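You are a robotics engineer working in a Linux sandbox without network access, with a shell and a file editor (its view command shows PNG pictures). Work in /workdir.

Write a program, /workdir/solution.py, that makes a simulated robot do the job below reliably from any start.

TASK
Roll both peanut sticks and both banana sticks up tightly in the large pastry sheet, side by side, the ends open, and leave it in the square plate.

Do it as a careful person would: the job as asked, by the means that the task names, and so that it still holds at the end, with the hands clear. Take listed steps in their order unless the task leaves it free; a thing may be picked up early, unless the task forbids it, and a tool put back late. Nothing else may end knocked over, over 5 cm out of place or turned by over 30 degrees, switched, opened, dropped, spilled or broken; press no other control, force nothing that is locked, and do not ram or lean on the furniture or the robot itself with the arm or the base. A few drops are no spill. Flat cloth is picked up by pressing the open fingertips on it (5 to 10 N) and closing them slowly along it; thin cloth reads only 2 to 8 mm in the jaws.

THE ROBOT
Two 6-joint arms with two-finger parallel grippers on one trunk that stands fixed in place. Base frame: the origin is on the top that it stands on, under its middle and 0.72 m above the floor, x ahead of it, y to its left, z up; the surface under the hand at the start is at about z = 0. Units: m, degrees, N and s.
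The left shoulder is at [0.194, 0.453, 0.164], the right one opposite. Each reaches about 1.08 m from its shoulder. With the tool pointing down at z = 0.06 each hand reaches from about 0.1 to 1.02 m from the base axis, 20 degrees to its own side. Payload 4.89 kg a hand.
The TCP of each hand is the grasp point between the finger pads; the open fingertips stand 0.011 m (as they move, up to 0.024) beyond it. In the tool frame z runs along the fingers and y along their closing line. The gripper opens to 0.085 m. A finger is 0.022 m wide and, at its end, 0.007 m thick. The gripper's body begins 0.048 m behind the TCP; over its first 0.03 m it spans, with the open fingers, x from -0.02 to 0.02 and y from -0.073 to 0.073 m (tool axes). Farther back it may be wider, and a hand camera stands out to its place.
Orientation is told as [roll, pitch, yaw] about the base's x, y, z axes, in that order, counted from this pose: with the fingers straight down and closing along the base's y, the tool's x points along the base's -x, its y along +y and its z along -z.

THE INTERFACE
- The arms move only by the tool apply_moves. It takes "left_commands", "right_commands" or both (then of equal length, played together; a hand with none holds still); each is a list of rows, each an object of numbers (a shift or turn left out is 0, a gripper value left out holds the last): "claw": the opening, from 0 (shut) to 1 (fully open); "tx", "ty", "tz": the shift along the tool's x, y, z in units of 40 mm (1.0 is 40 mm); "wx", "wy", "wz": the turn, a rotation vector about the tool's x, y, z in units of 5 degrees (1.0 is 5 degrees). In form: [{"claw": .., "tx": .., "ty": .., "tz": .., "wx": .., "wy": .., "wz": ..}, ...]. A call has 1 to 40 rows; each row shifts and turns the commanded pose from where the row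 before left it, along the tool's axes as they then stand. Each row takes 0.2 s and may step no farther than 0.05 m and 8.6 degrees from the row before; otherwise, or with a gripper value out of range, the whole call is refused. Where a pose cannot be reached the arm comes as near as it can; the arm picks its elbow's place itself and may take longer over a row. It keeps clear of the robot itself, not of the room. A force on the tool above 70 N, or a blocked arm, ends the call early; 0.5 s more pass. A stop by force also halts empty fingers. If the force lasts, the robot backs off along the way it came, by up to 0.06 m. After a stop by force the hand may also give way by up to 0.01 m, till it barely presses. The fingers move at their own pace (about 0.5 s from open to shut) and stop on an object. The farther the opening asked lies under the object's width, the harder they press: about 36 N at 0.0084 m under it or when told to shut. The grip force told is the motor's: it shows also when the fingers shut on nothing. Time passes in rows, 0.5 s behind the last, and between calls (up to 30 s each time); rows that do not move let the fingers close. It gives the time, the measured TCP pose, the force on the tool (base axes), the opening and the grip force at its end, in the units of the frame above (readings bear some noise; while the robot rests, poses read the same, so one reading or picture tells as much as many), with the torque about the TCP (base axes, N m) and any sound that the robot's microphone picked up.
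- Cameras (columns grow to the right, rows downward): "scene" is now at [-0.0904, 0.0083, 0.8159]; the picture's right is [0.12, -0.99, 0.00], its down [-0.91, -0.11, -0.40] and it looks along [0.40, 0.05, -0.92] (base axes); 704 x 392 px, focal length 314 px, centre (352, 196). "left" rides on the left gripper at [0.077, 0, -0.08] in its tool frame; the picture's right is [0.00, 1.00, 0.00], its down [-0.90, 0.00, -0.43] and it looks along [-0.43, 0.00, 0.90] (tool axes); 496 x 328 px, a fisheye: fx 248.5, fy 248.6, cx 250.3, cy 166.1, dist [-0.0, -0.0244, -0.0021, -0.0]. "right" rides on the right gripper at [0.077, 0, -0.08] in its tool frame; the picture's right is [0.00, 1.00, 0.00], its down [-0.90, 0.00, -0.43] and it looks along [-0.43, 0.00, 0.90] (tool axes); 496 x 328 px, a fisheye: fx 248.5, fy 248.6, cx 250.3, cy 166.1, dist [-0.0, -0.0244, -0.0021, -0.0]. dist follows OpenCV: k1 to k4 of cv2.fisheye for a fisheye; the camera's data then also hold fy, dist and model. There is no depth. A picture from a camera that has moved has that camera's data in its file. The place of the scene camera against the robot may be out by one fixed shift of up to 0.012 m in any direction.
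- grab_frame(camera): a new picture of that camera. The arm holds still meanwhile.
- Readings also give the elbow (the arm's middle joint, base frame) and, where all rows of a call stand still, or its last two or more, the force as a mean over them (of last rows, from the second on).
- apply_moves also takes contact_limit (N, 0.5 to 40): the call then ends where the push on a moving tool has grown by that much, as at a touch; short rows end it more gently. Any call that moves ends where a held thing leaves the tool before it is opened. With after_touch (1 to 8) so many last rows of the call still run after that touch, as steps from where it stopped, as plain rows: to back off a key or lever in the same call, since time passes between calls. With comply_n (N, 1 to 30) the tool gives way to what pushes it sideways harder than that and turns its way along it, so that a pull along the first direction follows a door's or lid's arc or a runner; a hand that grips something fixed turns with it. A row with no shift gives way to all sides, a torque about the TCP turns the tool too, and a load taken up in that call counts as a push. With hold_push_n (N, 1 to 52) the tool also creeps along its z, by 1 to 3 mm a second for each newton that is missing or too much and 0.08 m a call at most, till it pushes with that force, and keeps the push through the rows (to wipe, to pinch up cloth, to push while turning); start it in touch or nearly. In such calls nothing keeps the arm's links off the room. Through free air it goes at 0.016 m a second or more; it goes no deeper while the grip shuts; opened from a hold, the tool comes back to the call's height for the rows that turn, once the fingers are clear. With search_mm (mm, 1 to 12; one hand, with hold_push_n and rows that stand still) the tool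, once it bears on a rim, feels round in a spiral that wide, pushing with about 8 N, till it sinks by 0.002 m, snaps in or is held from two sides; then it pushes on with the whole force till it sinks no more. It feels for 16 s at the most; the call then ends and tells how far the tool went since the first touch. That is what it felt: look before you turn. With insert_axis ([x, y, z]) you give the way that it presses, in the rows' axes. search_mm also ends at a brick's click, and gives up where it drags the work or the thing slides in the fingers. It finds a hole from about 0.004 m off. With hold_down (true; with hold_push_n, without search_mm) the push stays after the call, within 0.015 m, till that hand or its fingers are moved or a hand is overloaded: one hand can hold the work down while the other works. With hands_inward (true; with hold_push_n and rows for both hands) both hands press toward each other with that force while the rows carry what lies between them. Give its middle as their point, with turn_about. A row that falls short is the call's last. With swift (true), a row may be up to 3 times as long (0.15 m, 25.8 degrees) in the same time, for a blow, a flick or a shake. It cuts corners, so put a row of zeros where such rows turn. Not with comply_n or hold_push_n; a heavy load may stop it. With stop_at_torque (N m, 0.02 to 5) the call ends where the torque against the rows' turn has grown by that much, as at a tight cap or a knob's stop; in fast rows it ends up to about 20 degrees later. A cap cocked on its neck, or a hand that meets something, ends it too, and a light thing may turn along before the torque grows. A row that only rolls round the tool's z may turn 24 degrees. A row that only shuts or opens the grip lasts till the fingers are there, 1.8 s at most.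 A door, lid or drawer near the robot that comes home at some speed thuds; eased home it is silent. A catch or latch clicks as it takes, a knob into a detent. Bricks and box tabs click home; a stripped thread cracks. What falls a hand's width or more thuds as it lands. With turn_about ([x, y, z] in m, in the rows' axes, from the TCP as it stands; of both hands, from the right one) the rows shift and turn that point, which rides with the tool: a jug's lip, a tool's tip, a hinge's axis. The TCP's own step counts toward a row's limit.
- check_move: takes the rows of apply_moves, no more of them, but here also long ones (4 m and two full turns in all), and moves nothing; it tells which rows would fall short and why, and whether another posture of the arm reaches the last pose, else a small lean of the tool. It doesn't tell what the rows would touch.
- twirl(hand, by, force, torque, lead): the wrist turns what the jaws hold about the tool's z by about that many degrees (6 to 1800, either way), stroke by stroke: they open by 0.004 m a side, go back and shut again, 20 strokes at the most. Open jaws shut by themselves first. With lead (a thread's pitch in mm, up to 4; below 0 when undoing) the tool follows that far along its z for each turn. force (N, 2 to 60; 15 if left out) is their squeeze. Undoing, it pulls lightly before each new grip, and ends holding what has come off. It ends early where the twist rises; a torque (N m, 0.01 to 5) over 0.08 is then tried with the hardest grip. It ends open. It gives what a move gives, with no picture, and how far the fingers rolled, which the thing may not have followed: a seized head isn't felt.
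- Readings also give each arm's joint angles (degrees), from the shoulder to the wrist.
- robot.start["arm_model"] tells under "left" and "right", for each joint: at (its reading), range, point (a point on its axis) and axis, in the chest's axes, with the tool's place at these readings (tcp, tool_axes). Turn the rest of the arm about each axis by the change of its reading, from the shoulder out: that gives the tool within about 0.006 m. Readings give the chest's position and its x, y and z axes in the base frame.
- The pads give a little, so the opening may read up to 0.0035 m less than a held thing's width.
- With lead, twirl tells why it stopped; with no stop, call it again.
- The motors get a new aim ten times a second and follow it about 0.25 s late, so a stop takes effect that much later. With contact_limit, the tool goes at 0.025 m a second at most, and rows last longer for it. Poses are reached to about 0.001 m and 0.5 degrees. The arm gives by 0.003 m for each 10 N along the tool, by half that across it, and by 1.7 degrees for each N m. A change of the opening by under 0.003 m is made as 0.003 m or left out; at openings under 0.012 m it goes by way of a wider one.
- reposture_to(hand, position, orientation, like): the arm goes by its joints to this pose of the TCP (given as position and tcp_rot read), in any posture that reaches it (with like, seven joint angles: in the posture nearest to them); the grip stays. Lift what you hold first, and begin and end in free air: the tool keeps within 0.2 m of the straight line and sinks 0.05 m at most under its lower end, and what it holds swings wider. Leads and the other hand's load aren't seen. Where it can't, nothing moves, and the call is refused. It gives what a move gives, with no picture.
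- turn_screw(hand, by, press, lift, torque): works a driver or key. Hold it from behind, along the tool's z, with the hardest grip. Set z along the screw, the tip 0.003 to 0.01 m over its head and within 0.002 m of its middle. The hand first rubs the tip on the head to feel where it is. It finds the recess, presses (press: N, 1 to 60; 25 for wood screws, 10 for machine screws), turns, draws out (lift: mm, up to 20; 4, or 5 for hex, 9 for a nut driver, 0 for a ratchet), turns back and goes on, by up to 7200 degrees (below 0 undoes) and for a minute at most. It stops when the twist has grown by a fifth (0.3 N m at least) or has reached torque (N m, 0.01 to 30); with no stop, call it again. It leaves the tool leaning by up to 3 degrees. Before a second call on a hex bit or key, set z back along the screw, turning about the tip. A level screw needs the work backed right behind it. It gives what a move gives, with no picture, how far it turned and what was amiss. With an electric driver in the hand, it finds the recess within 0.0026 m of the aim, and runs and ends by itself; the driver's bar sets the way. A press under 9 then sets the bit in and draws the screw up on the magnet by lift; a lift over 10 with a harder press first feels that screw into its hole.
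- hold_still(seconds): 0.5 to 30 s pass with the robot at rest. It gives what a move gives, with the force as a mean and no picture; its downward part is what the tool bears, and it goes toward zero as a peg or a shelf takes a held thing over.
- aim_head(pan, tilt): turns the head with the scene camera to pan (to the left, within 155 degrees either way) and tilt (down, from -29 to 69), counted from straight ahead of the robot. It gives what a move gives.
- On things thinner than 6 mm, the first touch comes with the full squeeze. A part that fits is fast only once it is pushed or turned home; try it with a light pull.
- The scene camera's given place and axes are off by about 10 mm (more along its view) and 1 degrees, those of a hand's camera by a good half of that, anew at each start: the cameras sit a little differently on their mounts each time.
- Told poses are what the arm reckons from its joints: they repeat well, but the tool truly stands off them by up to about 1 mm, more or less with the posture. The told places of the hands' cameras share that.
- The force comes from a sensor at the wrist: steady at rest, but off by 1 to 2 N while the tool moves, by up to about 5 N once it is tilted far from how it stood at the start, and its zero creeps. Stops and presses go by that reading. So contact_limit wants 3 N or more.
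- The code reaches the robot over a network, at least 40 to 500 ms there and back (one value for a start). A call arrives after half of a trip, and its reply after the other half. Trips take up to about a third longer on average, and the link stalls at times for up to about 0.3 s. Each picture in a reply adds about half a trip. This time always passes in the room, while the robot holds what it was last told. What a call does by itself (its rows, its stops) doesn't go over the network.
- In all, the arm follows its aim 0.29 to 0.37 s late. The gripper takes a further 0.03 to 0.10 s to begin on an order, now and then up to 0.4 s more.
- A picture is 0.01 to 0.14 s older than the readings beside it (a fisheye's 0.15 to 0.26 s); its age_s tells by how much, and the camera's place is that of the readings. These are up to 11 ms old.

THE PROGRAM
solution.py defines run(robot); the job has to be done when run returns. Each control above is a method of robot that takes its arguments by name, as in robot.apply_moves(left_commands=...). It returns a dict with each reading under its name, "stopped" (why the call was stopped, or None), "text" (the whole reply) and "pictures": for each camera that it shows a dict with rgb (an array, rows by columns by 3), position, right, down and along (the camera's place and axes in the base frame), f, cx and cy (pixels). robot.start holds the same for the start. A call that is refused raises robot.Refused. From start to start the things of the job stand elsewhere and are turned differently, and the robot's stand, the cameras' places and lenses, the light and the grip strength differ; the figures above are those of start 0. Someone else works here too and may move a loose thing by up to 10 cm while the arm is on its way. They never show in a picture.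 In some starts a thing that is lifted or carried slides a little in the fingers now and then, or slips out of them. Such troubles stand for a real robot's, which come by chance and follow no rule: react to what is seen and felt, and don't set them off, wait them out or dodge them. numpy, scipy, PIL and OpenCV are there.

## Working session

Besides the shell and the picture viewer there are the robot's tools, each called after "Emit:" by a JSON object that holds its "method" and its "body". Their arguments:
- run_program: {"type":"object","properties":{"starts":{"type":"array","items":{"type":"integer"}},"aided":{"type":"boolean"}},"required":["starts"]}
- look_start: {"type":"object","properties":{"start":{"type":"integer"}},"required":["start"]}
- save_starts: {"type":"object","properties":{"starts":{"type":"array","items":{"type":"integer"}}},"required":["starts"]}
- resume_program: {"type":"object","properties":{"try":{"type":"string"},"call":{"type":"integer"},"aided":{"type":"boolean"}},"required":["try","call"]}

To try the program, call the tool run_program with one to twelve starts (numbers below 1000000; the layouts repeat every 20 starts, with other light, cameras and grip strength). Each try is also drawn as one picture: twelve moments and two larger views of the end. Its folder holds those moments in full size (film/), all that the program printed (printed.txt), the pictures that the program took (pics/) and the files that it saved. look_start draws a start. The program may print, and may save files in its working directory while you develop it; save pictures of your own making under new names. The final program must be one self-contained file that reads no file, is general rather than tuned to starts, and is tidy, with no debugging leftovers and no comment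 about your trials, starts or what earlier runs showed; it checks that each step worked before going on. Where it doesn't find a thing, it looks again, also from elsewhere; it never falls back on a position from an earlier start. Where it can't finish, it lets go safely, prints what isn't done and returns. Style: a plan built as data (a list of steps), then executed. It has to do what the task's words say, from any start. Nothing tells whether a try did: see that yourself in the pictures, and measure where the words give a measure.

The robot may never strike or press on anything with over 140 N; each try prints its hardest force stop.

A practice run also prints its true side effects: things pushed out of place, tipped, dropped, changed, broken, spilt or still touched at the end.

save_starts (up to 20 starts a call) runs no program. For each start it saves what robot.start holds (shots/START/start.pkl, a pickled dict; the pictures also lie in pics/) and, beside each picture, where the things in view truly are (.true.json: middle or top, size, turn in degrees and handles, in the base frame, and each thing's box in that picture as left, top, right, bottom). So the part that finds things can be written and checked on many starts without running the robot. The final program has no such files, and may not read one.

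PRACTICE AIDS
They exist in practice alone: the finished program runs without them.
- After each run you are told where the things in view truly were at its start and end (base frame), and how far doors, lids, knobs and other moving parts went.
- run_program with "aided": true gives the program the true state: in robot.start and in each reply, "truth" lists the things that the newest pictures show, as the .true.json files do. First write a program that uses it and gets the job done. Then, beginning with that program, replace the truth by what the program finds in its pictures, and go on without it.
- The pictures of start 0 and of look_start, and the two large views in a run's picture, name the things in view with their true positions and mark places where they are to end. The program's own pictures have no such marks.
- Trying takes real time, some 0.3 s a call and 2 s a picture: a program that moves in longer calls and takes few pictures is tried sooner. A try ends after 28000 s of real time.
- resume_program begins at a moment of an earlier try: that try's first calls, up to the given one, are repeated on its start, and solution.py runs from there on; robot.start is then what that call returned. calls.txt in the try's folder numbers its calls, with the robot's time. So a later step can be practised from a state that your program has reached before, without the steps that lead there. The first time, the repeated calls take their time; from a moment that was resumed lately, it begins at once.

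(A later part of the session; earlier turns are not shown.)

```bash
cd /workdir && cat dev/b.sh && wc -l dev/s/*.py && cat dev/s/a_base.py dev/s/c_hand.py
```

```text
#!/bin/bash
# b.sh [final]: build solution.py
cd /workdir/dev/s; if [ "$1" = final ]; then cat a_base.py b_vision.py c_hand.py d_job.py; else cat a_base.py b_vision.py c_hand.py d_job.py hook.py "$@"; fi > ../../solution.py
python3 -m py_compile ../../solution.py && (python3 -m pyflakes ../../solution.py 2>/dev/null; wc -l ../../solution.py; date)
   10 dev/s/_resume.py
  106 dev/s/a_base.py
  305 dev/s/b_vision.py
  171 dev/s/c_hand.py
  577 dev/s/d_job.py
   74 dev/s/hook.py
   10 dev/s/x1.py
 1253 total
"""Roll two peanut sticks and two banana sticks up in a pastry sheet and leave the roll in the plate.

The left hand does the work and finds things with its own camera. It lays the sheet so that one end
hangs over the board's edge, crimps a lip into the other, piles the four sticks side by side across
it, winds both ends round them and carries the roll to the plate.

Lengths are in mm, angles in degrees and forces in N; places are given in the base frame.
"""
import re
from collections import namedtuple
from functools import partial
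from itertools import combinations_with_replacement, product

import cv2
import numpy as np
from scipy.optimize import least_squares
from scipy.spatial.transform import Rotation

UP = np.array([0.0, 0.0, 1.0])
POINTING_DOWN = np.diag([-1.0, 1.0, -1.0])
OPEN = 85.0
HEAD_ASIDE = {'pan': 60, 'tilt': 60}

SHEET_LENGTH, STICK_LENGTH, STICK_WIDTH = 198.0, 95.0, 16.0
STICK_GRIP = {'peanut': 15.5, 'banana': 15.0}  # opening for each stick at which the jaws hold it gently
STICK_SIGHT = 12.0  # height of the part of a stick that a camera sees from above
FLOOR, BOARD, SHEET, RIM = 4.0, 8.0, 9.0, 34.0  # heights: tray's and plate's floor, board, sheet, plate's rim
PILE_TOP = SHEET + 2 * STICK_WIDTH
OVERHANG = 11.5  # of the sheet over the board's edge, enough to get a finger under it
LIP = 14.5  # width of the lip that is crimped into the sheet
LIP_LOSS = 13.0  # by which the standing lip makes the sheet look shorter, at the most
INNER_FLAP = 77.0  # goes up one side of the pile, over its top and round the far edge
WIPE = 25.0  # distance from the roll's middle at which a finger wipes the outer flap down
LOOSE = 38.5  # opening that folds the pastry to the sticks but does not press them
ROLL_GRIP = (34.8, 36.0)  # width of the roll between jaws that hold it, by how far its flaps overlap
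WIDEST_ROLL = 56.0  # a wider one has come open


class Failed(Exception):
    """A step could not be done."""


# ---------------------------------------------------------------------------------------- geometry

def sin(angle):
    return np.sin(np.radians(angle))


def cos(angle):
    return np.cos(np.radians(angle))


def heading(yaw):
    return np.array([cos(yaw), sin(yaw), 0.0])


def bearing(vector):
    return np.degrees(np.arctan2(vector[1], vector[0]))


def nearest(angle, to, period=180):
    """The angle that equals the given one, but for whole periods, and lies nearest to another."""
    return to + (angle - to + period / 2) % period - period / 2


def raised(point, z):
    return np.array([point[0], point[1], z], float)


def apart(a, b):
    return np.hypot(a[0] - b[0], a[1] - b[1])


def turn(axis, angle):
    return Rotation.from_rotvec(np.asarray(axis, float) * np.radians(angle)).as_matrix()


class Box(namedtuple('Box', 'centre yaw length width')):
    """A level rectangle whose length runs along its yaw."""

    def local(self, points):
        """Coordinates of the points along and across the box."""
        offset = np.asarray(points)[..., :2] - self.centre[:2]
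        return offset @ heading(self.yaw)[:2], offset @ heading(self.yaw + 90)[:2]

    def point(self, along, across=0.0):
        return self.centre + heading(self.yaw) * along + heading(self.yaw + 90) * across

    def outside(self, points):
        """How far the points lie outside the outline; below zero within it."""
        along, across = self.local(points)
        return np.maximum(abs(along) - self.length / 2, abs(across) - self.width / 2)

    def facing(self, yaw):
        """The same rectangle, with that side as its length which runs nearest to the yaw."""
        new = nearest(self.yaw, yaw, 90)
        if round((new - self.yaw) / 90) % 2:
            return Box(self.centre, new, self.width, self.length)
        return self._replace(yaw=new)


def box_around(points, z):
    centre, (length, width), yaw = cv2.minAreaRect(np.float32(points[:, :2]))
    box = Box(raised(centre, z), yaw, length, width)
    return box if length >= width else box.facing(yaw + 90)



# ------------------------------------------------------------------------------------------ motion

# A pose of the TCP and an opening, to be reached in at least so many rows of at most so many mm.
Aim = namedtuple('Aim', 'position axes opening rows pace', defaults=(OPEN, 1, 40.0))


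def pointing(yaw, lean=0.0):
    """The tool's axes with the fingers down; a lean tips the hand's body along the yaw."""
    return turn(UP, yaw) @ turn([0, 1, 0], lean) @ POINTING_DOWN


def finger_reach(opening):
    """How far the fingertips, which swing on links, stand beyond the TCP."""
    return np.sqrt(57.1 ** 2 - (opening / 2 - 5) ** 2) - 32.5


def tips_at(point, axes, opening, **timing):
    """The aim that puts the middle between the fingertips at the point."""
    return Aim(point - axes[:, 2] * finger_reach(opening), axes, opening, **timing)


def corners_at(point, yaw, lean, opening, **timing):
    """The aim that puts the lowest corners of the leaning fingers on both sides of the point."""
    axes = pointing(yaw, lean)
    return tips_at(point + 3 * heading(yaw) + 11 * axes[:, 0], axes, opening, **timing)


class Section:
    """An upright plane in which the jaws open. Places in it are a distance along its yaw and a height."""

    def __init__(self, origin, yaw):
        self.origin, self.yaw = raised(origin, 0), yaw

    def distance(self, point):
        return (point - self.origin) @ heading(self.yaw)

    def at(self, distance, z, opening, tilt=0.0, finger=0, **timing):
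        """The aim with the fingertips there; finger -1 or 1 puts the near or the far one there instead.

        A tilt tips the hand's body toward larger distances.
        """
        tipped = turn(heading(self.yaw + 90), tilt)
        point = self.origin + distance * heading(self.yaw) + z * UP
        point -= finger * opening / 2 * tipped @ heading(self.yaw)
        return tips_at(point, tipped @ pointing(nearest(self.yaw + 90, -30)), opening, **timing)


def split(start, way):
    """One aim for each row of a way."""
    steps = []
    for aim in way:
        shift = aim.position - start.position
        swing = Rotation.from_matrix(start.axes.T @ aim.axes).as_rotvec(degrees=True)
        most = 23 if np.allclose([*shift, *swing[:2]], 0, atol=1e-7) else 8.4
        count = int(np.ceil(max(aim.rows, np.linalg.norm(shift) / aim.pace, np.linalg.norm(swing) / most) - 1e-6))
        for part in np.arange(1, count + 1) / count:
            axes = start.axes @ Rotation.from_rotvec(swing * part, degrees=True).as_matrix()
            steps.append(Aim(start.position + shift * part, axes, aim.opening))
        start = aim
    return steps


class Hand:
    """One arm, its gripper and its camera."""

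    def __init__(self, robot, side):
        self.robot, self.side = robot, side
        self.mount = np.zeros(6)
        self.reply = robot.start
        self.aim = self.measured(OPEN)

    @property
    def width(self):
        return self.reply[f'{self.side}_width'] * 1000

    @property
    def grip(self):
        return self.reply[f'{self.side}_finger_force']

    @property
    def yaw(self):
        return nearest(bearing(self.aim.axes[:, 1]) - 90, -50, 360)

    def holds(self):
        return self.grip > 0.7 and self.width > 0.4

    def measured(self, opening):
        axes = Rotation.from_euler('xyz', self.reply[f'{self.side}_tcp_rot'], degrees=True).as_matrix()
        return Aim(np.array(self.reply[f'{self.side}_position']) * 1000, axes @ POINTING_DOWN, opening)

    def commands(self, steps):
        rows = []
        for last, step in zip([self.aim, *steps], steps):
            shift = last.axes.T @ (step.position - last.position) / 40
            swing = Rotation.from_matrix(last.axes.T @ step.axes).as_rotvec(degrees=True) / 5
            values = np.round([*shift, *swing, np.clip(step.opening / OPEN, 0, 1)], 7).tolist()
            rows.append(dict(zip(('tx', 'ty', 'tz', 'wx', 'wy', 'wz', 'claw'), values)))
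        return {f'{self.side}_commands': rows}

    def reaches(self, *way):
        steps = split(self.aim, way)
        steps = steps[::-int(np.ceil(len(steps) / 40))][::-1]
        return 'every row is in reach' in self.robot.check_move(**self.commands(steps))['text']

    def move(self, *way, **options):
        """Follow a way. False if it ended early at a touch."""
        steps = split(self.aim, way)
        for _ in range(12):
            batch, steps = steps[:40], steps[40:]
            self.reply = self.robot.apply_moves(**self.commands(batch), **options)
            stop, short = self.reply['stopped'], 'short by' in self.reply['text']
            row = re.search(r'row (\d+)', stop or '')
            done = min(int(row[1]), len(batch)) if row else len(batch)
            self.settle(batch[done - 1], bool(stop) or short or 'hold_push_n' in options)
            if short:
                raise Failed('a pose was out of reach')
            if stop and 'left the tool' in stop:
                steps = split(self.aim, batch[done:] + steps)
            elif stop and 'contact_limit' in options:
                return False
            elif stop:
                raise Failed(stop)
            if not steps:
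                return True
        raise Failed('the arm keeps stopping')

    def set_jaws(self, *openings):
        """Move the jaws alone: only while the hand stands still do they stop exactly."""
        self.move(*(self.aim._replace(opening=opening, rows=2) for opening in openings))

    def settle(self, aim, interrupted):
        """Keep track of the commanded pose, from which the next rows count."""
        measured = self.measured(aim.opening)
        free = np.linalg.norm(self.reply[f'{self.side}_contact_force']) < 2.5
        astray = (np.linalg.norm(measured.position - aim.position) > 0.9
                  or Rotation.from_matrix(measured.axes.T @ aim.axes).magnitude() > np.radians(0.9))
        self.aim = measured if interrupted or free and astray else aim

    def route(self, aim):
        """A way through free air to the aim, which turns the wrist the way round that its range allows."""
        here = self.aim._replace(opening=aim.opening, rows=1, pace=40.0)
        way = [here._replace(position=raised(here.position, 85))] if here.position[2] < 75 else []
        swing = nearest(bearing(aim.axes[:, 1]) - 90, -50, 360) - self.yaw
        if abs(swing) > 100:
            way += [(way or [here])[0]._replace(axes=turn(UP, swing * part) @ here.axes) for part in (0.5, 1)]
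        return [*way, aim]

    def look(self):
        """A picture from the hand's camera, without the parts that the fingers hide."""
        position, axes = self.aim[:2]
        reach, half = finger_reach(self.width), self.width / 2
        profile = ((0, reach), (9, reach), (-2, reach - 36), (24, reach - 36), (20, -50), (-18, -50))
        fingers = [position + np.array([(x, side * (half + y), z) for x in (-12, 12) for y, z in profile]) @ axes.T
                   for side in (-1, 1)]
        return View(self.robot.grab_frame(camera=self.side)['pictures'][self.side], self.mount, fingers)

    def look_from(self, aim):
        """Go there, come to rest and look."""
        self.move(*self.route(aim), aim._replace(rows=2))
        return self.look()

    def look_at(self, point, distance, yaw):
        """Look down on a point, leaning the hand where the arm needs the room; None if out of reach."""
        for lean in (0, 20, 28, 36, 44):
            axes = pointing(yaw, lean)
            aim = Aim(point - axes @ [12, 0, distance], axes)
            if self.reaches(*self.route(aim)):
                return self.look_from(aim)
        return None
```

```bash
cd /workdir && sed -n 1,420p dev/s/d_job.py
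```

```text
# --------------------------------------------------------------------------------------------- job

def side_by_side(sticks):
    """The rectangle around two sticks that lie so that one grip takes both, else None."""
    first, second = sticks
    skew = nearest(second.yaw - first.yaw, 0)
    pair = Box((first.centre + second.centre) / 2, nearest(first.yaw + skew / 2, 0), STICK_LENGTH, 0)
    along, across = pair.local(first.centre)
    if abs(skew) > 16 or abs(along) > 4 or abs(across) > 28 or abs(first.centre[2] - second.centre[2]) > 2:
        return None
    return pair._replace(width=2 * abs(across) + STICK_WIDTH + 11 * sin(abs(skew)))


class Job:
    """What is known about the work, and the steps. A step looks, acts and raises Failed if it didn't work."""

    def __init__(self, robot):
        self.robot = robot
        self.hand = Hand(robot, 'left')
        self.attempt = 0
        self.board = self.plate = self.sheet = self.pile = self.roll = self.landing = None
        self.has_lip = False
        self.stick_places = {}
        self.stiffness = 4.3  # of the jaws in N/mm; measured when they first shut on the sheet

    # ---- looking

    def search(self, what, finder, point, distance, yaw):
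        """Look at a point, and again from other sides and from higher up, until the finder succeeds."""
        for aside, swing, farther in ((0, 0, 0), (30, -25, 25), (-30, 20, 25), (0, 0, 110), (0, -70, 110)):
            view = self.hand.look_at(point + aside * heading(yaw + 90), distance + farther, yaw + swing)
            found = view and finder(view)
            if found:
                return found
        raise Failed(f'{what} is not to be seen')

    def scene_views(self):
        yield View(self.robot.start['pictures']['scene'])
        for pan in (0, 35, -35):
            self.robot.aim_head(pan=pan, tilt=60)
            view = View(self.robot.grab_frame(camera='scene')['pictures']['scene'])
            self.robot.aim_head(**HEAD_ASIDE)
            yield view

    def see_sheet(self):
        """Measure the board and the spread sheet, whose lip is counted as if it lay flat."""
        def finder(view):
            chart = Chart(view, self.board.centre, BOARD, 260)
            board = find_board(chart, self.board)
            sheet = board and find_sheet(chart, board.centre)
            return sheet and (board, *sheet)

        self.board, sheet, dented = self.search('the spread sheet', finder, self.board.point(0, -30), 165, self.board.yaw)
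        self.has_lip = self.has_lip and dented
        if not self.has_lip:
            sheet = sheet._replace(yaw=nearest(sheet.yaw, self.board.yaw + 60))
        folded = np.clip(SHEET_LENGTH - sheet.length, 0, LIP_LOSS * self.has_lip)
        self.sheet = sheet._replace(centre=sheet.point(folded / 2), length=sheet.length + folded)

    def overhang(self, end):
        return -self.board.local(end)[1] - self.board.width / 2

    def from_hanging_end(self):
        return Section(self.sheet.point(-self.sheet.length / 2), self.sheet.yaw)

    def see_sticks(self, kind, near, count=2):
        """So many sticks of a kind, the nearest to a point, from close above them if they lie together."""
        def on_pile(bar):
            return SHEET + STICK_WIDTH if kind == 'banana' and self.pile and self.pile.outside(bar.centre) < 2 else None

        def finder(view):
            sticks = find_sticks(Chart(view, near, near[2] + STICK_SIGHT, 330), kind, on_pile)
            return len(sticks) >= count and sorted(sticks, key=lambda stick: apart(stick.centre, near))[:count]

        for _ in range(3):
            sticks = self.search(f'a {kind} stick', finder, near, 110, self.board.yaw / 2)
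            middle = np.mean([stick.centre for stick in sticks], 0)
            if apart(middle, near) < 25:
                break
            near = middle
        return sticks

    def see_pile(self):
        """How far the pastry reaches to the hanging end and to the lip's side of the pile, and how bare its top is."""
        def finder(view):
            chart = Chart(view, self.pile.centre, PILE_TOP - 3)
            outline = pastry_outline(chart, self.pile.centre)
            if outline is None:
                return None
            along, across = self.pile.local(outline)
            low, high = np.percentile(across[abs(along) < 25], [10, 90])
            top = self.pile._replace(length=70, width=22).outside(chart.places) < 0
            return -low, high, chart.mask('peanut', 'banana')[top].mean()

        return self.search('the pastry', finder, self.pile.centre, 140, self.pile.yaw)

    def see_end(self, side):
        """How far from the pile's middle the sheet ends on the lip's side (1) or on the other (-1)."""
        def finder(view):
            outline = pastry_outline(Chart(view, self.pile.centre, BOARD - 1), self.pile.centre)
            along, across = np.zeros((2, 0)) if outline is None else self.pile.local(outline)
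            edge = abs(across[(abs(along) < 14) & (side * across > 0)])
            return len(edge) > 10 and np.median(edge[edge > edge.max() - 12])

        return self.search("the sheet's end", finder, self.pile.point(0, 70 * side), 140, self.pile.yaw)

    def see_roll(self):
        """The roll's outline. The middle of its filling counts as known, unless the roll lies elsewhere now."""
        def finder(view):
            return find_roll(Chart(view, near.centre, near.centre[2] + 30, 330), near.centre, 260)

        near = self.roll
        for _ in range(3):
            roll = self.search('a closed roll', finder, near.centre, 140, nearest(near.yaw, -30))
            ground = BOARD if self.board.outside(roll.centre) < 10 else FLOOR * (self.plate.outside(roll.centre) < 0)
            roll = roll._replace(centre=raised(roll.centre, ground), yaw=nearest(roll.yaw, near.yaw))
            if apart(roll.centre, near.centre) < 25:
                break
            near = roll
        if apart(roll.centre, self.roll.centre) > 15 or abs(roll.yaw - self.roll.yaw) > 12:
            self.roll = roll
        return roll

    def clear_of(self, outline):
        """How far from the roll's middle the near and the far finger pass its outline."""
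        offset = self.roll.local(outline.centre)[1]
        return np.clip(outline.width / 2 + 6 + np.array([-offset, offset]), 28, OPEN / 2)

    # ---- handling

    def squeeze(self, opening, forces, narrowest):
        """Close on something until the jaws press within the given forces; returns the opening."""
        hand = self.hand
        hand.set_jaws(opening)
        for _ in range(6):
            if hand.width < narrowest:
                raise Failed('the jaws close too far')
            if forces[0] <= hand.grip <= forces[1]:
                return opening
            opening += np.clip((hand.grip - np.mean(forces)) / self.stiffness, -1.3, 1.5)
            hand.set_jaws(opening + 5, opening)  # the jaws make no small steps
        raise Failed('the jaws found no gentle hold')

    def shut_on_sheet(self, *way):
        """Follow a way that ends with the jaws shut, and make sure that the sheet is between them."""
        self.hand.move(*way)
        if not self.hand.holds():
            raise Failed('the jaws did not get the sheet')
        self.stiffness = np.clip(self.hand.grip / 8.4, 2, 6)

    def try_lift(self):
        """Raise what the jaws hold a little, and set it down again if it slips."""
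        held = self.hand.aim
        self.hand.move(held._replace(position=held.position + 8 * UP, rows=2))
        if not self.hand.holds():
            self.hand.move(held._replace(rows=2))
            raise Failed('the fingers slip')

    def descend(self, aim, slack=np.inf):
        """Lower the hand to the aim. A touch within the slack above it ends the way; returns by how much."""
        if self.hand.move(aim._replace(pace=5.0), contact_limit=9):
            return 0.0
        early = self.hand.aim.position[2] - aim.position[2] + 1.5
        if early > slack:
            raise Failed('something is in the way of the fingers')
        return early

    def shift_sticks(self, kind, count, bundle, goal):
        """Take one stick or a pair, which the jaws push together, and lay it down at the goal."""
        hand, width = self.hand, count * STICK_WIDTH
        wide = min(OPEN, bundle.width + 9)
        nearer = nearest(bundle.yaw, goal.yaw)
        lifted = raised(bundle.centre, max(bundle.centre[2], goal.centre[2]) + 45)
        for yaw, lean in product((nearer, nearest(nearer + 180, -50, 360)), (20, 28, 36, 44)):
            high = corners_at(lifted, yaw, lean, wide)
            over = corners_at(goal.centre + 42 * UP, goal.yaw, lean, wide)
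            if hand.reaches(*hand.route(high), corners_at(bundle.centre, yaw, lean, wide), high, over):
                break
        else:
            raise Failed('the sticks are out of reach')
        hand.move(*hand.route(high), corners_at(bundle.centre + 24 * UP, yaw, lean, wide))
        low = bundle.centre + 2.2 * UP
        low = low + self.descend(corners_at(low, yaw, lean, wide), 9) * UP
        openings = np.linspace(wide - 4, width + 2.5, int((wide - width) / 4.6) + 1)
        hand.move(*(corners_at(low, yaw, lean, opening) for opening in openings))
        opening = self.squeeze(count * STICK_GRIP[kind], (1.5, 6.5), width - 3)
        if hand.width > width + 3:
            raise Failed('the sticks lie askew in the jaws')
        self.try_lift()

        def above_goal(height, opening, **timing):
            return corners_at(goal.centre + height * UP, goal.yaw, lean, opening, **timing)

        hand.move(corners_at(lifted, yaw, lean, opening, pace=15), above_goal(42, opening))
        height = 2.7 + self.descend(above_goal(2.7, opening))
        hand.move(above_goal(height, width + 6, rows=3), above_goal(52, width + 6, pace=15))

    def pair_up(self, kind, sticks):
        """Bring two sticks that lie apart next to each other on the free part of the sheet."""
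        section = self.from_hanging_end()
        slots = [Box(section.origin + distance * heading(section.yaw) + SHEET * UP, section.yaw - 90, 0, 0)
                 for distance in (32, 60)]
        sticks = sorted(sticks, key=lambda stick: apart(stick.centre, slots[0].centre))
        slots.sort(key=lambda slot: -apart(slot.centre, sticks[1].centre))
        for stick, slot in zip(sticks, slots):
            stick, = self.see_sticks(kind, stick.centre, 1)
            self.shift_sticks(kind, 1, stick._replace(width=STICK_WIDTH + 4), slot)
        self.stick_places[kind] = (slots[0].centre + slots[1].centre) / 2

    def drag_sheet(self, point, yaw, shift, angle):
        """Press two fingertips on the sheet at a point, and move and turn it with them."""
        hand, point = self.hand, raised(point, SHEET)
        yaw = nearest(yaw, -45 - angle / 2)
        pose = partial(tips_at, axes=pointing(yaw), opening=50)
        hand.move(*hand.route(pose(point + 45 * UP)), pose(point + 5 * UP, pace=25), pose(point - 1.7 * UP, rows=2))
        start, rows = hand.aim, max(2, abs(angle) / 24)
        hand.move(*(Aim(start.position + shift * part, turn(UP, angle * part) @ start.axes, 50, rows, 3.0)
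                    for part in (1 / 3, 2 / 3, 1)), hold_push_n=6)
        hand.move(tips_at(point + shift + 40 * UP, pointing(yaw + angle), 50, pace=20))

    def slide_sheet(self, goal, angle):
        """Move the sheet by its middle to the goal, and turn it."""
        middle, shift = self.sheet.centre, raised(goal - self.sheet.centre, 0)
        if abs(angle) > 45:  # one turn, about the point that stays in place, does both
            middle, shift = middle + shift / 2 + np.cross(UP, shift) / 2 * cos(angle / 2) / sin(angle / 2), 0 * shift
        lag = np.clip(0.2 * angle, -6.5, 6.5)  # of the sheet behind the fingers
        self.drag_sheet(middle, self.sheet.yaw + 90, shift, angle + lag)

    def pull_sheet(self, distance):
        """Move the sheet lengthwise by its leading end, so that it does not buckle."""
        lead = self.sheet.point(60 * np.sign(distance))
        self.drag_sheet(lead, self.sheet.yaw, distance * heading(self.sheet.yaw), 0)

    def slide_pile(self, shift):
        """Clasp the pile and slide it, and the sheet with it, that far across itself."""
        hand, at, z = self.hand, Section(self.pile.centre, self.pile.yaw + 90).at, SHEET + 2.5
        hand.move(*hand.route(at(0, 50, 45)))
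        self.descend(at(0, z, 45), 0)
        hand.move(at(0, z, 40), at(0, z, 36))
        opening = self.squeeze(2 * STICK_WIDTH - 0.2, (1, 7), 2 * STICK_WIDTH - 3)
        hand.move(at(shift, z, opening, pace=3.0), at(shift, z, 39, rows=2), at(shift, 60, 39, pace=16))
        self.pile = self.pile._replace(centre=self.pile.point(0, shift))

    def scoop(self, section):
        """Slip one finger under the hanging end, lift it and shut the jaws on it."""
        hand, under = self.hand, partial(section.at, finger=-1)
        hand.move(*hand.route(section.at(5, 70, 22, -10)), under(-6, 30, 22, -20), under(-5, 8, 22, -20, pace=20))
        self.shut_on_sheet(under(-5, 2.3, 22, -20, rows=2), under(2, 2.4, 22, -20, rows=3), under(2.5, 6, 22, -23),
                           under(3.5, 10, 22, -27), under(7, 14, 22, -31), under(11, 16, 22, -35),
                           *(under(12, 16, opening, -35) for opening in (16, 10, 5, 0, 0)))

    def pinch_lip(self, section, z):
        """Shut the upright jaws on the standing lip, with their tips at that height."""
        self.shut_on_sheet(*self.hand.route(section.at(12, 60, 26)), section.at(12, 30, 26), section.at(12, z, 26, rows=3),
                           *(section.at(distance, z, opening)
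                             for distance, opening in ((12.5, 18), (13, 11), (14, 5), (LIP, 0), (LIP, 0))))

    def pluck(self, section):
        """Pick up an end that lies flat: push its edge into a loop with one finger and shut on that."""
        hand, outer = self.hand, partial(section.at, finger=-1)
        hand.move(*hand.route(outer(-4, 60, 40, -4)), outer(-4, 14, 40, -4), outer(-4, BOARD, 40, -4, rows=2))
        hand.move(hand.aim._replace(position=hand.aim.position + 12 * heading(section.yaw), rows=4), hold_push_n=3)
        way = ((8, 40), (10, 30), (12, 20), (14, 12), (16, 7), (18, 3), (20, 0), (20, 0))
        self.shut_on_sheet(*(outer(distance, SHEET + 0.7, opening) for distance, opening in way))

    def wind(self, section, held, top, tilt):
        """Swing the end that is held at that distance up and round the pile, keeping it taut, and let go."""
        hand = self.hand
        side = section.distance(self.pile.centre) - STICK_WIDTH
        radius = side - held
        way = [section.at(side - radius * cos(angle), SHEET + radius * sin(angle), 0, tilt * (1 - angle / 88))
               for angle in (12, 24, 36, 48, 60, 72, 88)]
        radius -= top - SHEET - 1  # from here on it bends round the pile's upper edge
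        z = top + np.clip(34.5 - radius, 4, 8.5)  # the lower finger has to clear the pile
        last = np.degrees(np.arccos((z - top) / radius))
        distance = side + radius * sin(last)
        for tilt in (60, 52, 45, 39, 33, 26, 20, 14, 8):
            if hand.reaches(section.at(side, 70, 0), section.at(distance + 3, z, 0, tilt + 1)):
                break
        way += [section.at(side + radius * sin(angle), top + radius * cos(angle), 0, tilt * angle / last)
                for angle in np.linspace(0, last, 9)[1:]]
        hand.move(*way)
        away = [section.at(distance, z, opening, tilt, 1) for opening in (7, 14)]
        if tilt > 40:
            away += [section.at(distance + 16 * sin(tilt - 10), z + 16 * cos(tilt - 10), 14, tilt - 5, 1, rows=3),
                     section.at(distance + 10, 75, 14)]
        else:
            away += [section.at(distance - 8, z + 13, 28, tilt / 2, -1, rows=3), section.at(distance - 8, 66, 40, 0, -1, rows=3)]
        hand.move(*away)

    def clasp_roll(self, section, z, near, far, slack=0.0):
        """Come down on both sides of the roll, at those distances, and close the jaws on it loosely."""
        middle, wide = (far - near) / 2, near + far
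        self.hand.move(*self.hand.route(section.at(middle, 60, wide)), section.at(middle, 48, wide))
        z += self.descend(section.at(middle, z, wide), slack)
        ajar = section.at(0, z, LOOSE)._replace(opening=LOOSE + 7)
        parts = np.linspace(1, 0, int((wide - ajar.opening) / 4) + 2)[1:]
        self.hand.move(*(section.at(middle * part, z, ajar.opening * (1 - part) + wide * part) for part in parts), ajar)
        self.hand.set_jaws(LOOSE)
        return z

    def release_roll(self, section, z):
        """Open so wide that no finger brushes the flap up, and rise."""
        self.hand.move(section.at(0, z, 46), section.at(2, z, 60, rows=2), section.at(2, 60, 60, pace=16))

    def let_go(self):
        """Set down what the jaws hold, open them and rise clear."""
        hand = self.hand
        if hand.holds() and hand.width > 8:
            hand.move(hand.aim._replace(position=raised(hand.aim.position, 25), pace=5.0), contact_limit=5)
        loose = hand.aim._replace(opening=min(OPEN, max(hand.aim.opening, hand.width) + 8), rows=2)
        hand.move(loose, loose._replace(position=raised(loose.position, max(loose.position[2], 110)), pace=15.0))

    # ---- the steps

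    def take_position(self):
        """Bring the left hand in over the table and swing the right arm round out of its way."""
        x, y, z = self.hand.aim.position
        places = []
        if y > 720:  # beyond the screen that stands beside the table: clear its rail and go over it
            y = max(y, 990) if z < 380 else y
            places = [(x, y, z), (x, y, 470)]
        places += [(420, 500, 470 if places else max(z, 260)), (380, 250, 260)]
        self.robot.aim_head(**HEAD_ASIDE)
        right = Hand(self.robot, 'right')
        right.move(Aim(np.array([280, -190, 340]), pointing(-20)),
                   *(Aim([60, -420, 340] + 285 * heading(angle), pointing(-20)) for angle in range(65, 146, 20)))
        self.hand.move(*(Aim(np.array(place, float), pointing(0)) for place in places))

    def survey(self):
        """Find the board and the plate, and calibrate the hand's camera on the board."""
        for view in self.scene_views():
            self.board = spot_board(Chart(view, [380, 0], BOARD, 450))
            self.plate = find_plate(Chart(view, [380, 0], RIM, 450))
            if self.board and self.plate:
                break
        else:
            raise Failed('the board and the plate are not to be seen')
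        rough = self.board
        board = self.search('the board', lambda view: spot_board(Chart(view, rough.centre, BOARD, 260)),
                            rough.centre, 215, rough.yaw)
        views = []
        for aside, swing, z in ((0, -180, 190), (0, -90, 150), (-55, 0, 170), (55, 0, 200)):
            aim = Aim(raised(board.point(0, aside), z + 15 * self.attempt), pointing(board.yaw + swing))
            if self.hand.reaches(*self.hand.route(aim)):
                views.append(self.hand.look_from(aim))
        result = calibrate(views, board.centre)
        if result is None:
            raise Failed('the views of the board do not agree')
        self.hand.mount, self.board = result

    def find_filling(self):
        """Note roughly where the sticks lie, looking round the board if need be."""
        for azimuth, distance in ((90, 55), (90, 150), (45, 150), (-90, 120), (-45, 150), (0, 100)):
            point = self.board.centre + distance * heading(self.board.yaw + azimuth)
            view = self.hand.look_at(point, 190, self.board.yaw)
            for kind in {'peanut', 'banana'} - set(self.stick_places) if view else ():
                sticks = find_sticks(Chart(view, point, FLOOR + STICK_SIGHT, 330), kind, lambda bar: None)
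                sticks = sorted(sticks, key=lambda stick: stick.centre[2] != FLOOR)[:2]
                if len(sticks) == 2:
                    self.stick_places[kind] = (sticks[0].centre + sticks[1].centre) / 2
            if len(self.stick_places) == 2:
                return
        raise Failed('the sticks are not all to be seen')

    def lay_sheet(self):
        """Slide the sheet until it lies across the board with a plain end hanging over the right edge."""
        for slides in range(6):
            self.see_sheet()
            end = self.sheet.point(-self.sheet.length / 2)
            angle = nearest(self.board.yaw + 90 - self.sheet.yaw, -60, 360)
            allowed = 1 if slides < 3 else 1.6
            if abs(self.board.local(end)[0]) > 14 * allowed or abs(angle) > (4 if self.has_lip else 7) * allowed:
                length = min(self.sheet.length, SHEET_LENGTH)
                self.slide_sheet(self.board.point(0, (length - self.board.width) / 2 - OVERHANG), angle)
            elif abs(self.overhang(end) - OVERHANG) > 2.5 * allowed:
                self.pull_sheet(self.overhang(end) - OVERHANG)
            else:
                return
        raise Failed('the sheet does not follow the fingers')

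    def crimp_lip(self):
        """Fold the hanging end up so that it stays standing and can be gripped from above later."""
        if self.attempt:
            self.lay_sheet()
        if self.has_lip:
            return
        section = self.from_hanging_end()
        self.scoop(section)
        self.hand.move(section.at(14, 17, 0, -18, rows=3), section.at(15, 15, 0, rows=3),
                       section.at(15, BOARD, 0, rows=3), section.at(15, BOARD, 0, rows=2))
        self.hand.move(*(section.at(15, 10, opening) for opening in (0, 10, 26, 26)), section.at(15, 60, 26, rows=3))
        self.has_lip = True
        self.see_sheet()
        if not self.has_lip:
            raise Failed('the lip did not stay up')

    def lay_pair(self, kind, layer):
        """Lay both sticks of a kind side by side across the sheet, as the pile's lower or upper layer."""
        if layer == 0:
            if self.attempt:
                self.see_sheet()
            centre = self.sheet.point(self.sheet.length / 2 - INNER_FLAP - STICK_WIDTH)
            self.pile = Box(raised(centre, SHEET), nearest(self.sheet.yaw + 90, 0), STICK_LENGTH, 2 * STICK_WIDTH)
        goal = self.pile._replace(centre=self.pile.centre + layer * STICK_WIDTH * UP)
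        for moves in range(3):
            sticks = self.see_sticks(kind, self.stick_places[kind])
            self.stick_places[kind] = (sticks[0].centre + sticks[1].centre) / 2
            pair = side_by_side(sticks)
            if pair is None:
                self.pair_up(kind, sticks)
                continue
            along, across = goal.local(pair.centre)
            if abs(along) < 7 and abs(across) < 4.5 and pair.width < 42 and abs(nearest(pair.yaw - goal.yaw, 0)) < 7:
                return
            self.shift_sticks(kind, 2, pair, goal)
            self.stick_places[kind] = goal.centre
        raise Failed(f'the {kind} sticks do not lie on the pile yet')
```

```bash
cd /workdir && sed -n 421,900p dev/s/d_job.py
```

```text
    def wind_inner_flap(self):
        """Take the sheet by its lip and wind that end over the pile."""
        reach = self.see_end(1)
        if reach < 55:  # it has bunched up beside the pile
            section = Section(self.pile.centre, self.pile.yaw + 90)
            self.release_roll(section, self.clasp_roll(section, SHEET + 3, 24, reach + 5))
        elif self.attempt < 3:
            unfolded = np.clip(INNER_FLAP + STICK_WIDTH, reach, reach + LIP)
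            section = Section(self.pile.point(0, unfolded), self.pile.yaw - 90)
            self.pinch_lip(section, SHEET + 2 - 0.7 * self.attempt)
            self.wind(section, LIP, PILE_TOP, 0)
        else:
            section = Section(self.pile.point(0, reach), self.pile.yaw - 90)
            self.pluck(section)
            self.wind(section, 20, PILE_TOP, 0)
        _, spread, bare = self.see_pile()
        if spread > 40 or bare > 0.6 and reach >= 55:
            raise Failed('the inner flap does not lie over the sticks')

    def wind_outer_flap(self):
        """Take the hanging end and wind it round the pile and the inner flap."""
        reach = self.see_end(-1)
        excess = self.overhang(self.pile.point(0, -reach)) - OVERHANG
        if reach > 85 and abs(excess) > (2 if self.attempt else 4):
            self.slide_pile(excess)
            reach = self.see_end(-1)
        section = Section(self.pile.point(0, -reach), self.pile.yaw + 90)
        if self.overhang(section.origin) > 5 and self.attempt < 3:
            self.scoop(section)
            self.wind(section, 12, PILE_TOP + 1, -35)
        elif reach > 55:
            self.pluck(section)
            self.wind(section, 20, PILE_TOP + 1, 0)
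        spread, _, bare = self.see_pile()
        if spread > 36 or bare > 0.6:
            raise Failed('the outer flap does not lie round the roll')
        self.roll = self.pile._replace(centre=raised(self.pile.centre, BOARD))

    def close_roll(self):
        """Should the inner flap have fallen open meanwhile, wind it on the outside."""
        if self.see_pile()[1] > 48:
            self.roll = self.roll._replace(yaw=self.pile.yaw + 180)
            self.wind_inner_flap()

    def tighten(self):
        """Wipe the outer flap down near both ends of the roll, without a squeeze that would push the sticks out."""
        near, far, slack = (*self.clear_of(self.see_roll()), 12) if self.attempt else (31, WIPE, 0)
        for along in (-40, 40):
            section, z = Section(self.roll.point(along), self.roll.yaw + 90), self.roll.centre[2] + 4
            if self.hand.reaches(*self.hand.route(section.at(-3, 60, 56)), section.at(0, z, 36)):
                self.release_roll(section, self.clasp_roll(section, z, near, far, slack))

    def choose_landing(self):
        """Find a place in the plate's well that keeps clear of what lies there already."""
        def finder(view):
            plate = find_plate(Chart(view, self.plate.centre, RIM, 280))
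            return plate and (plate, plate_contents(Chart(view, plate.centre, FLOOR + 5), plate))

        self.plate, contents = self.search('the plate', finder, self.plate.centre, 230, -30)
        centre, yaw = self.plate.centre, -45
        if len(contents):
            yaw = nearest(bearing(contents.mean(0) - centre) + 90, -30)
            gaps = Box(centre, yaw, 0, 0).local(contents)[1]
            centre = centre - np.sign(gaps.mean()) * np.clip(48 - abs(gaps).min(), 0, 16) * heading(yaw + 90)
        self.landing = Box(centre, yaw, 0, 0)

    def in_plate(self, roll):
        return apart(roll.centre, self.plate.centre) < 30

    def carry_roll(self, opening):
        """Carry the roll to its landing place, following the plate if that has been moved, and set it down."""
        hand = self.hand
        way = [hand.aim._replace(position=hand.aim.position + 40 * UP, rows=3)]
        for z in (60, 150, 60, 150):
            over = Section(self.landing.centre, self.landing.yaw + 90).at(0, z, opening)
            hand.move(*way, over, over)
            way = []
            plate = find_plate(Chart(hand.look(), self.plate.centre, RIM, 300))
            if plate and apart(plate.centre, self.plate.centre) < 15:
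                break
            if plate:
                self.landing = self.landing._replace(centre=self.landing.centre + plate.centre - self.plate.centre)
                self.plate = self.plate._replace(centre=plate.centre)
        self.roll = self.landing
        section = Section(self.landing.centre, self.landing.yaw + 90)
        hand.move(section.at(0, 40, opening))
        self.release_roll(section, FLOOR + 3.8 + self.descend(section.at(0, FLOOR + 3.8, opening)))

    def serve(self):
        """Clasp the roll in the middle, which also presses the outer flap home, and put it in the plate."""
        outline = self.see_roll()
        if self.in_plate(outline):
            return
        section = Section(self.roll.centre, self.roll.yaw + 90)
        near, far = self.clear_of(outline)
        self.clasp_roll(section, self.roll.centre[2] + 4, near, far if self.attempt else WIPE, 12)
        narrowest = min(ROLL_GRIP) - 1 - self.attempt  # jaws that close farther are making the pile buckle
        opening = self.squeeze(max(ROLL_GRIP) - 5 / self.stiffness, (3.2, 8.8), narrowest)
        self.try_lift()
        self.carry_roll(opening)
        if not self.in_plate(self.see_roll()):
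            raise Failed('the roll does not lie in the plate')

    def inspect(self):
        """Make sure that the roll has stayed closed, and else tighten it again."""
        if self.attempt:
            self.tighten()
        if self.see_roll().width > WIDEST_ROLL:
            raise Failed('the roll has come open')


# -------------------------------------------------------------------------------------------- plan

Step = namedtuple('Step', 'title action arguments attempts')

PLAN = [
    Step('bring the arms into position', Job.take_position, (), 1),
    Step('find the board and the plate', Job.survey, (), 3),
    Step('find the sticks', Job.find_filling, (), 2),
    Step('lay the sheet across the board', Job.lay_sheet, (), 2),
    Step('crimp a lip into the hanging end', Job.crimp_lip, (), 4),
    Step('turn the sheet round', Job.lay_sheet, (), 2),
    Step('lay the peanut sticks on the sheet', Job.lay_pair, ('peanut', 0), 4),
    Step('lay the banana sticks on them', Job.lay_pair, ('banana', 1), 4),
    Step('wind the inner flap round the sticks', Job.wind_inner_flap, (), 4),
    Step('wind the outer flap round them', Job.wind_outer_flap, (), 4),
    Step('close the roll on both sides', Job.close_roll, (), 4),
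    Step('tighten the roll', Job.tighten, (), 2),
    Step('find room in the plate', Job.choose_landing, (), 2),
    Step('put the roll in the plate', Job.serve, (), 5),
    Step('leave the roll tightly closed', Job.inspect, (), 3),
]


def carry_out(job, step):
    """Try a step until it works; after each failure the hand lets go and rises."""
    for job.attempt in range(step.attempts):
        try:
            step.action(job, *step.arguments)
            return True
        except (Failed, job.robot.Refused) as trouble:
            print(f'Could not {step.title}: {trouble}.')
        try:
            job.let_go()
        except (Failed, job.robot.Refused) as trouble:
            print(f'Could not draw back: {trouble}.')
    return False


def run(robot):
    job = Job(robot)
    for number, step in enumerate(PLAN):
        if not carry_out(job, step):
            print('Not done: ' + '; '.join(step.title for step in PLAN[number:]) + '.')
            return
    print('The roll lies in the plate.')
```

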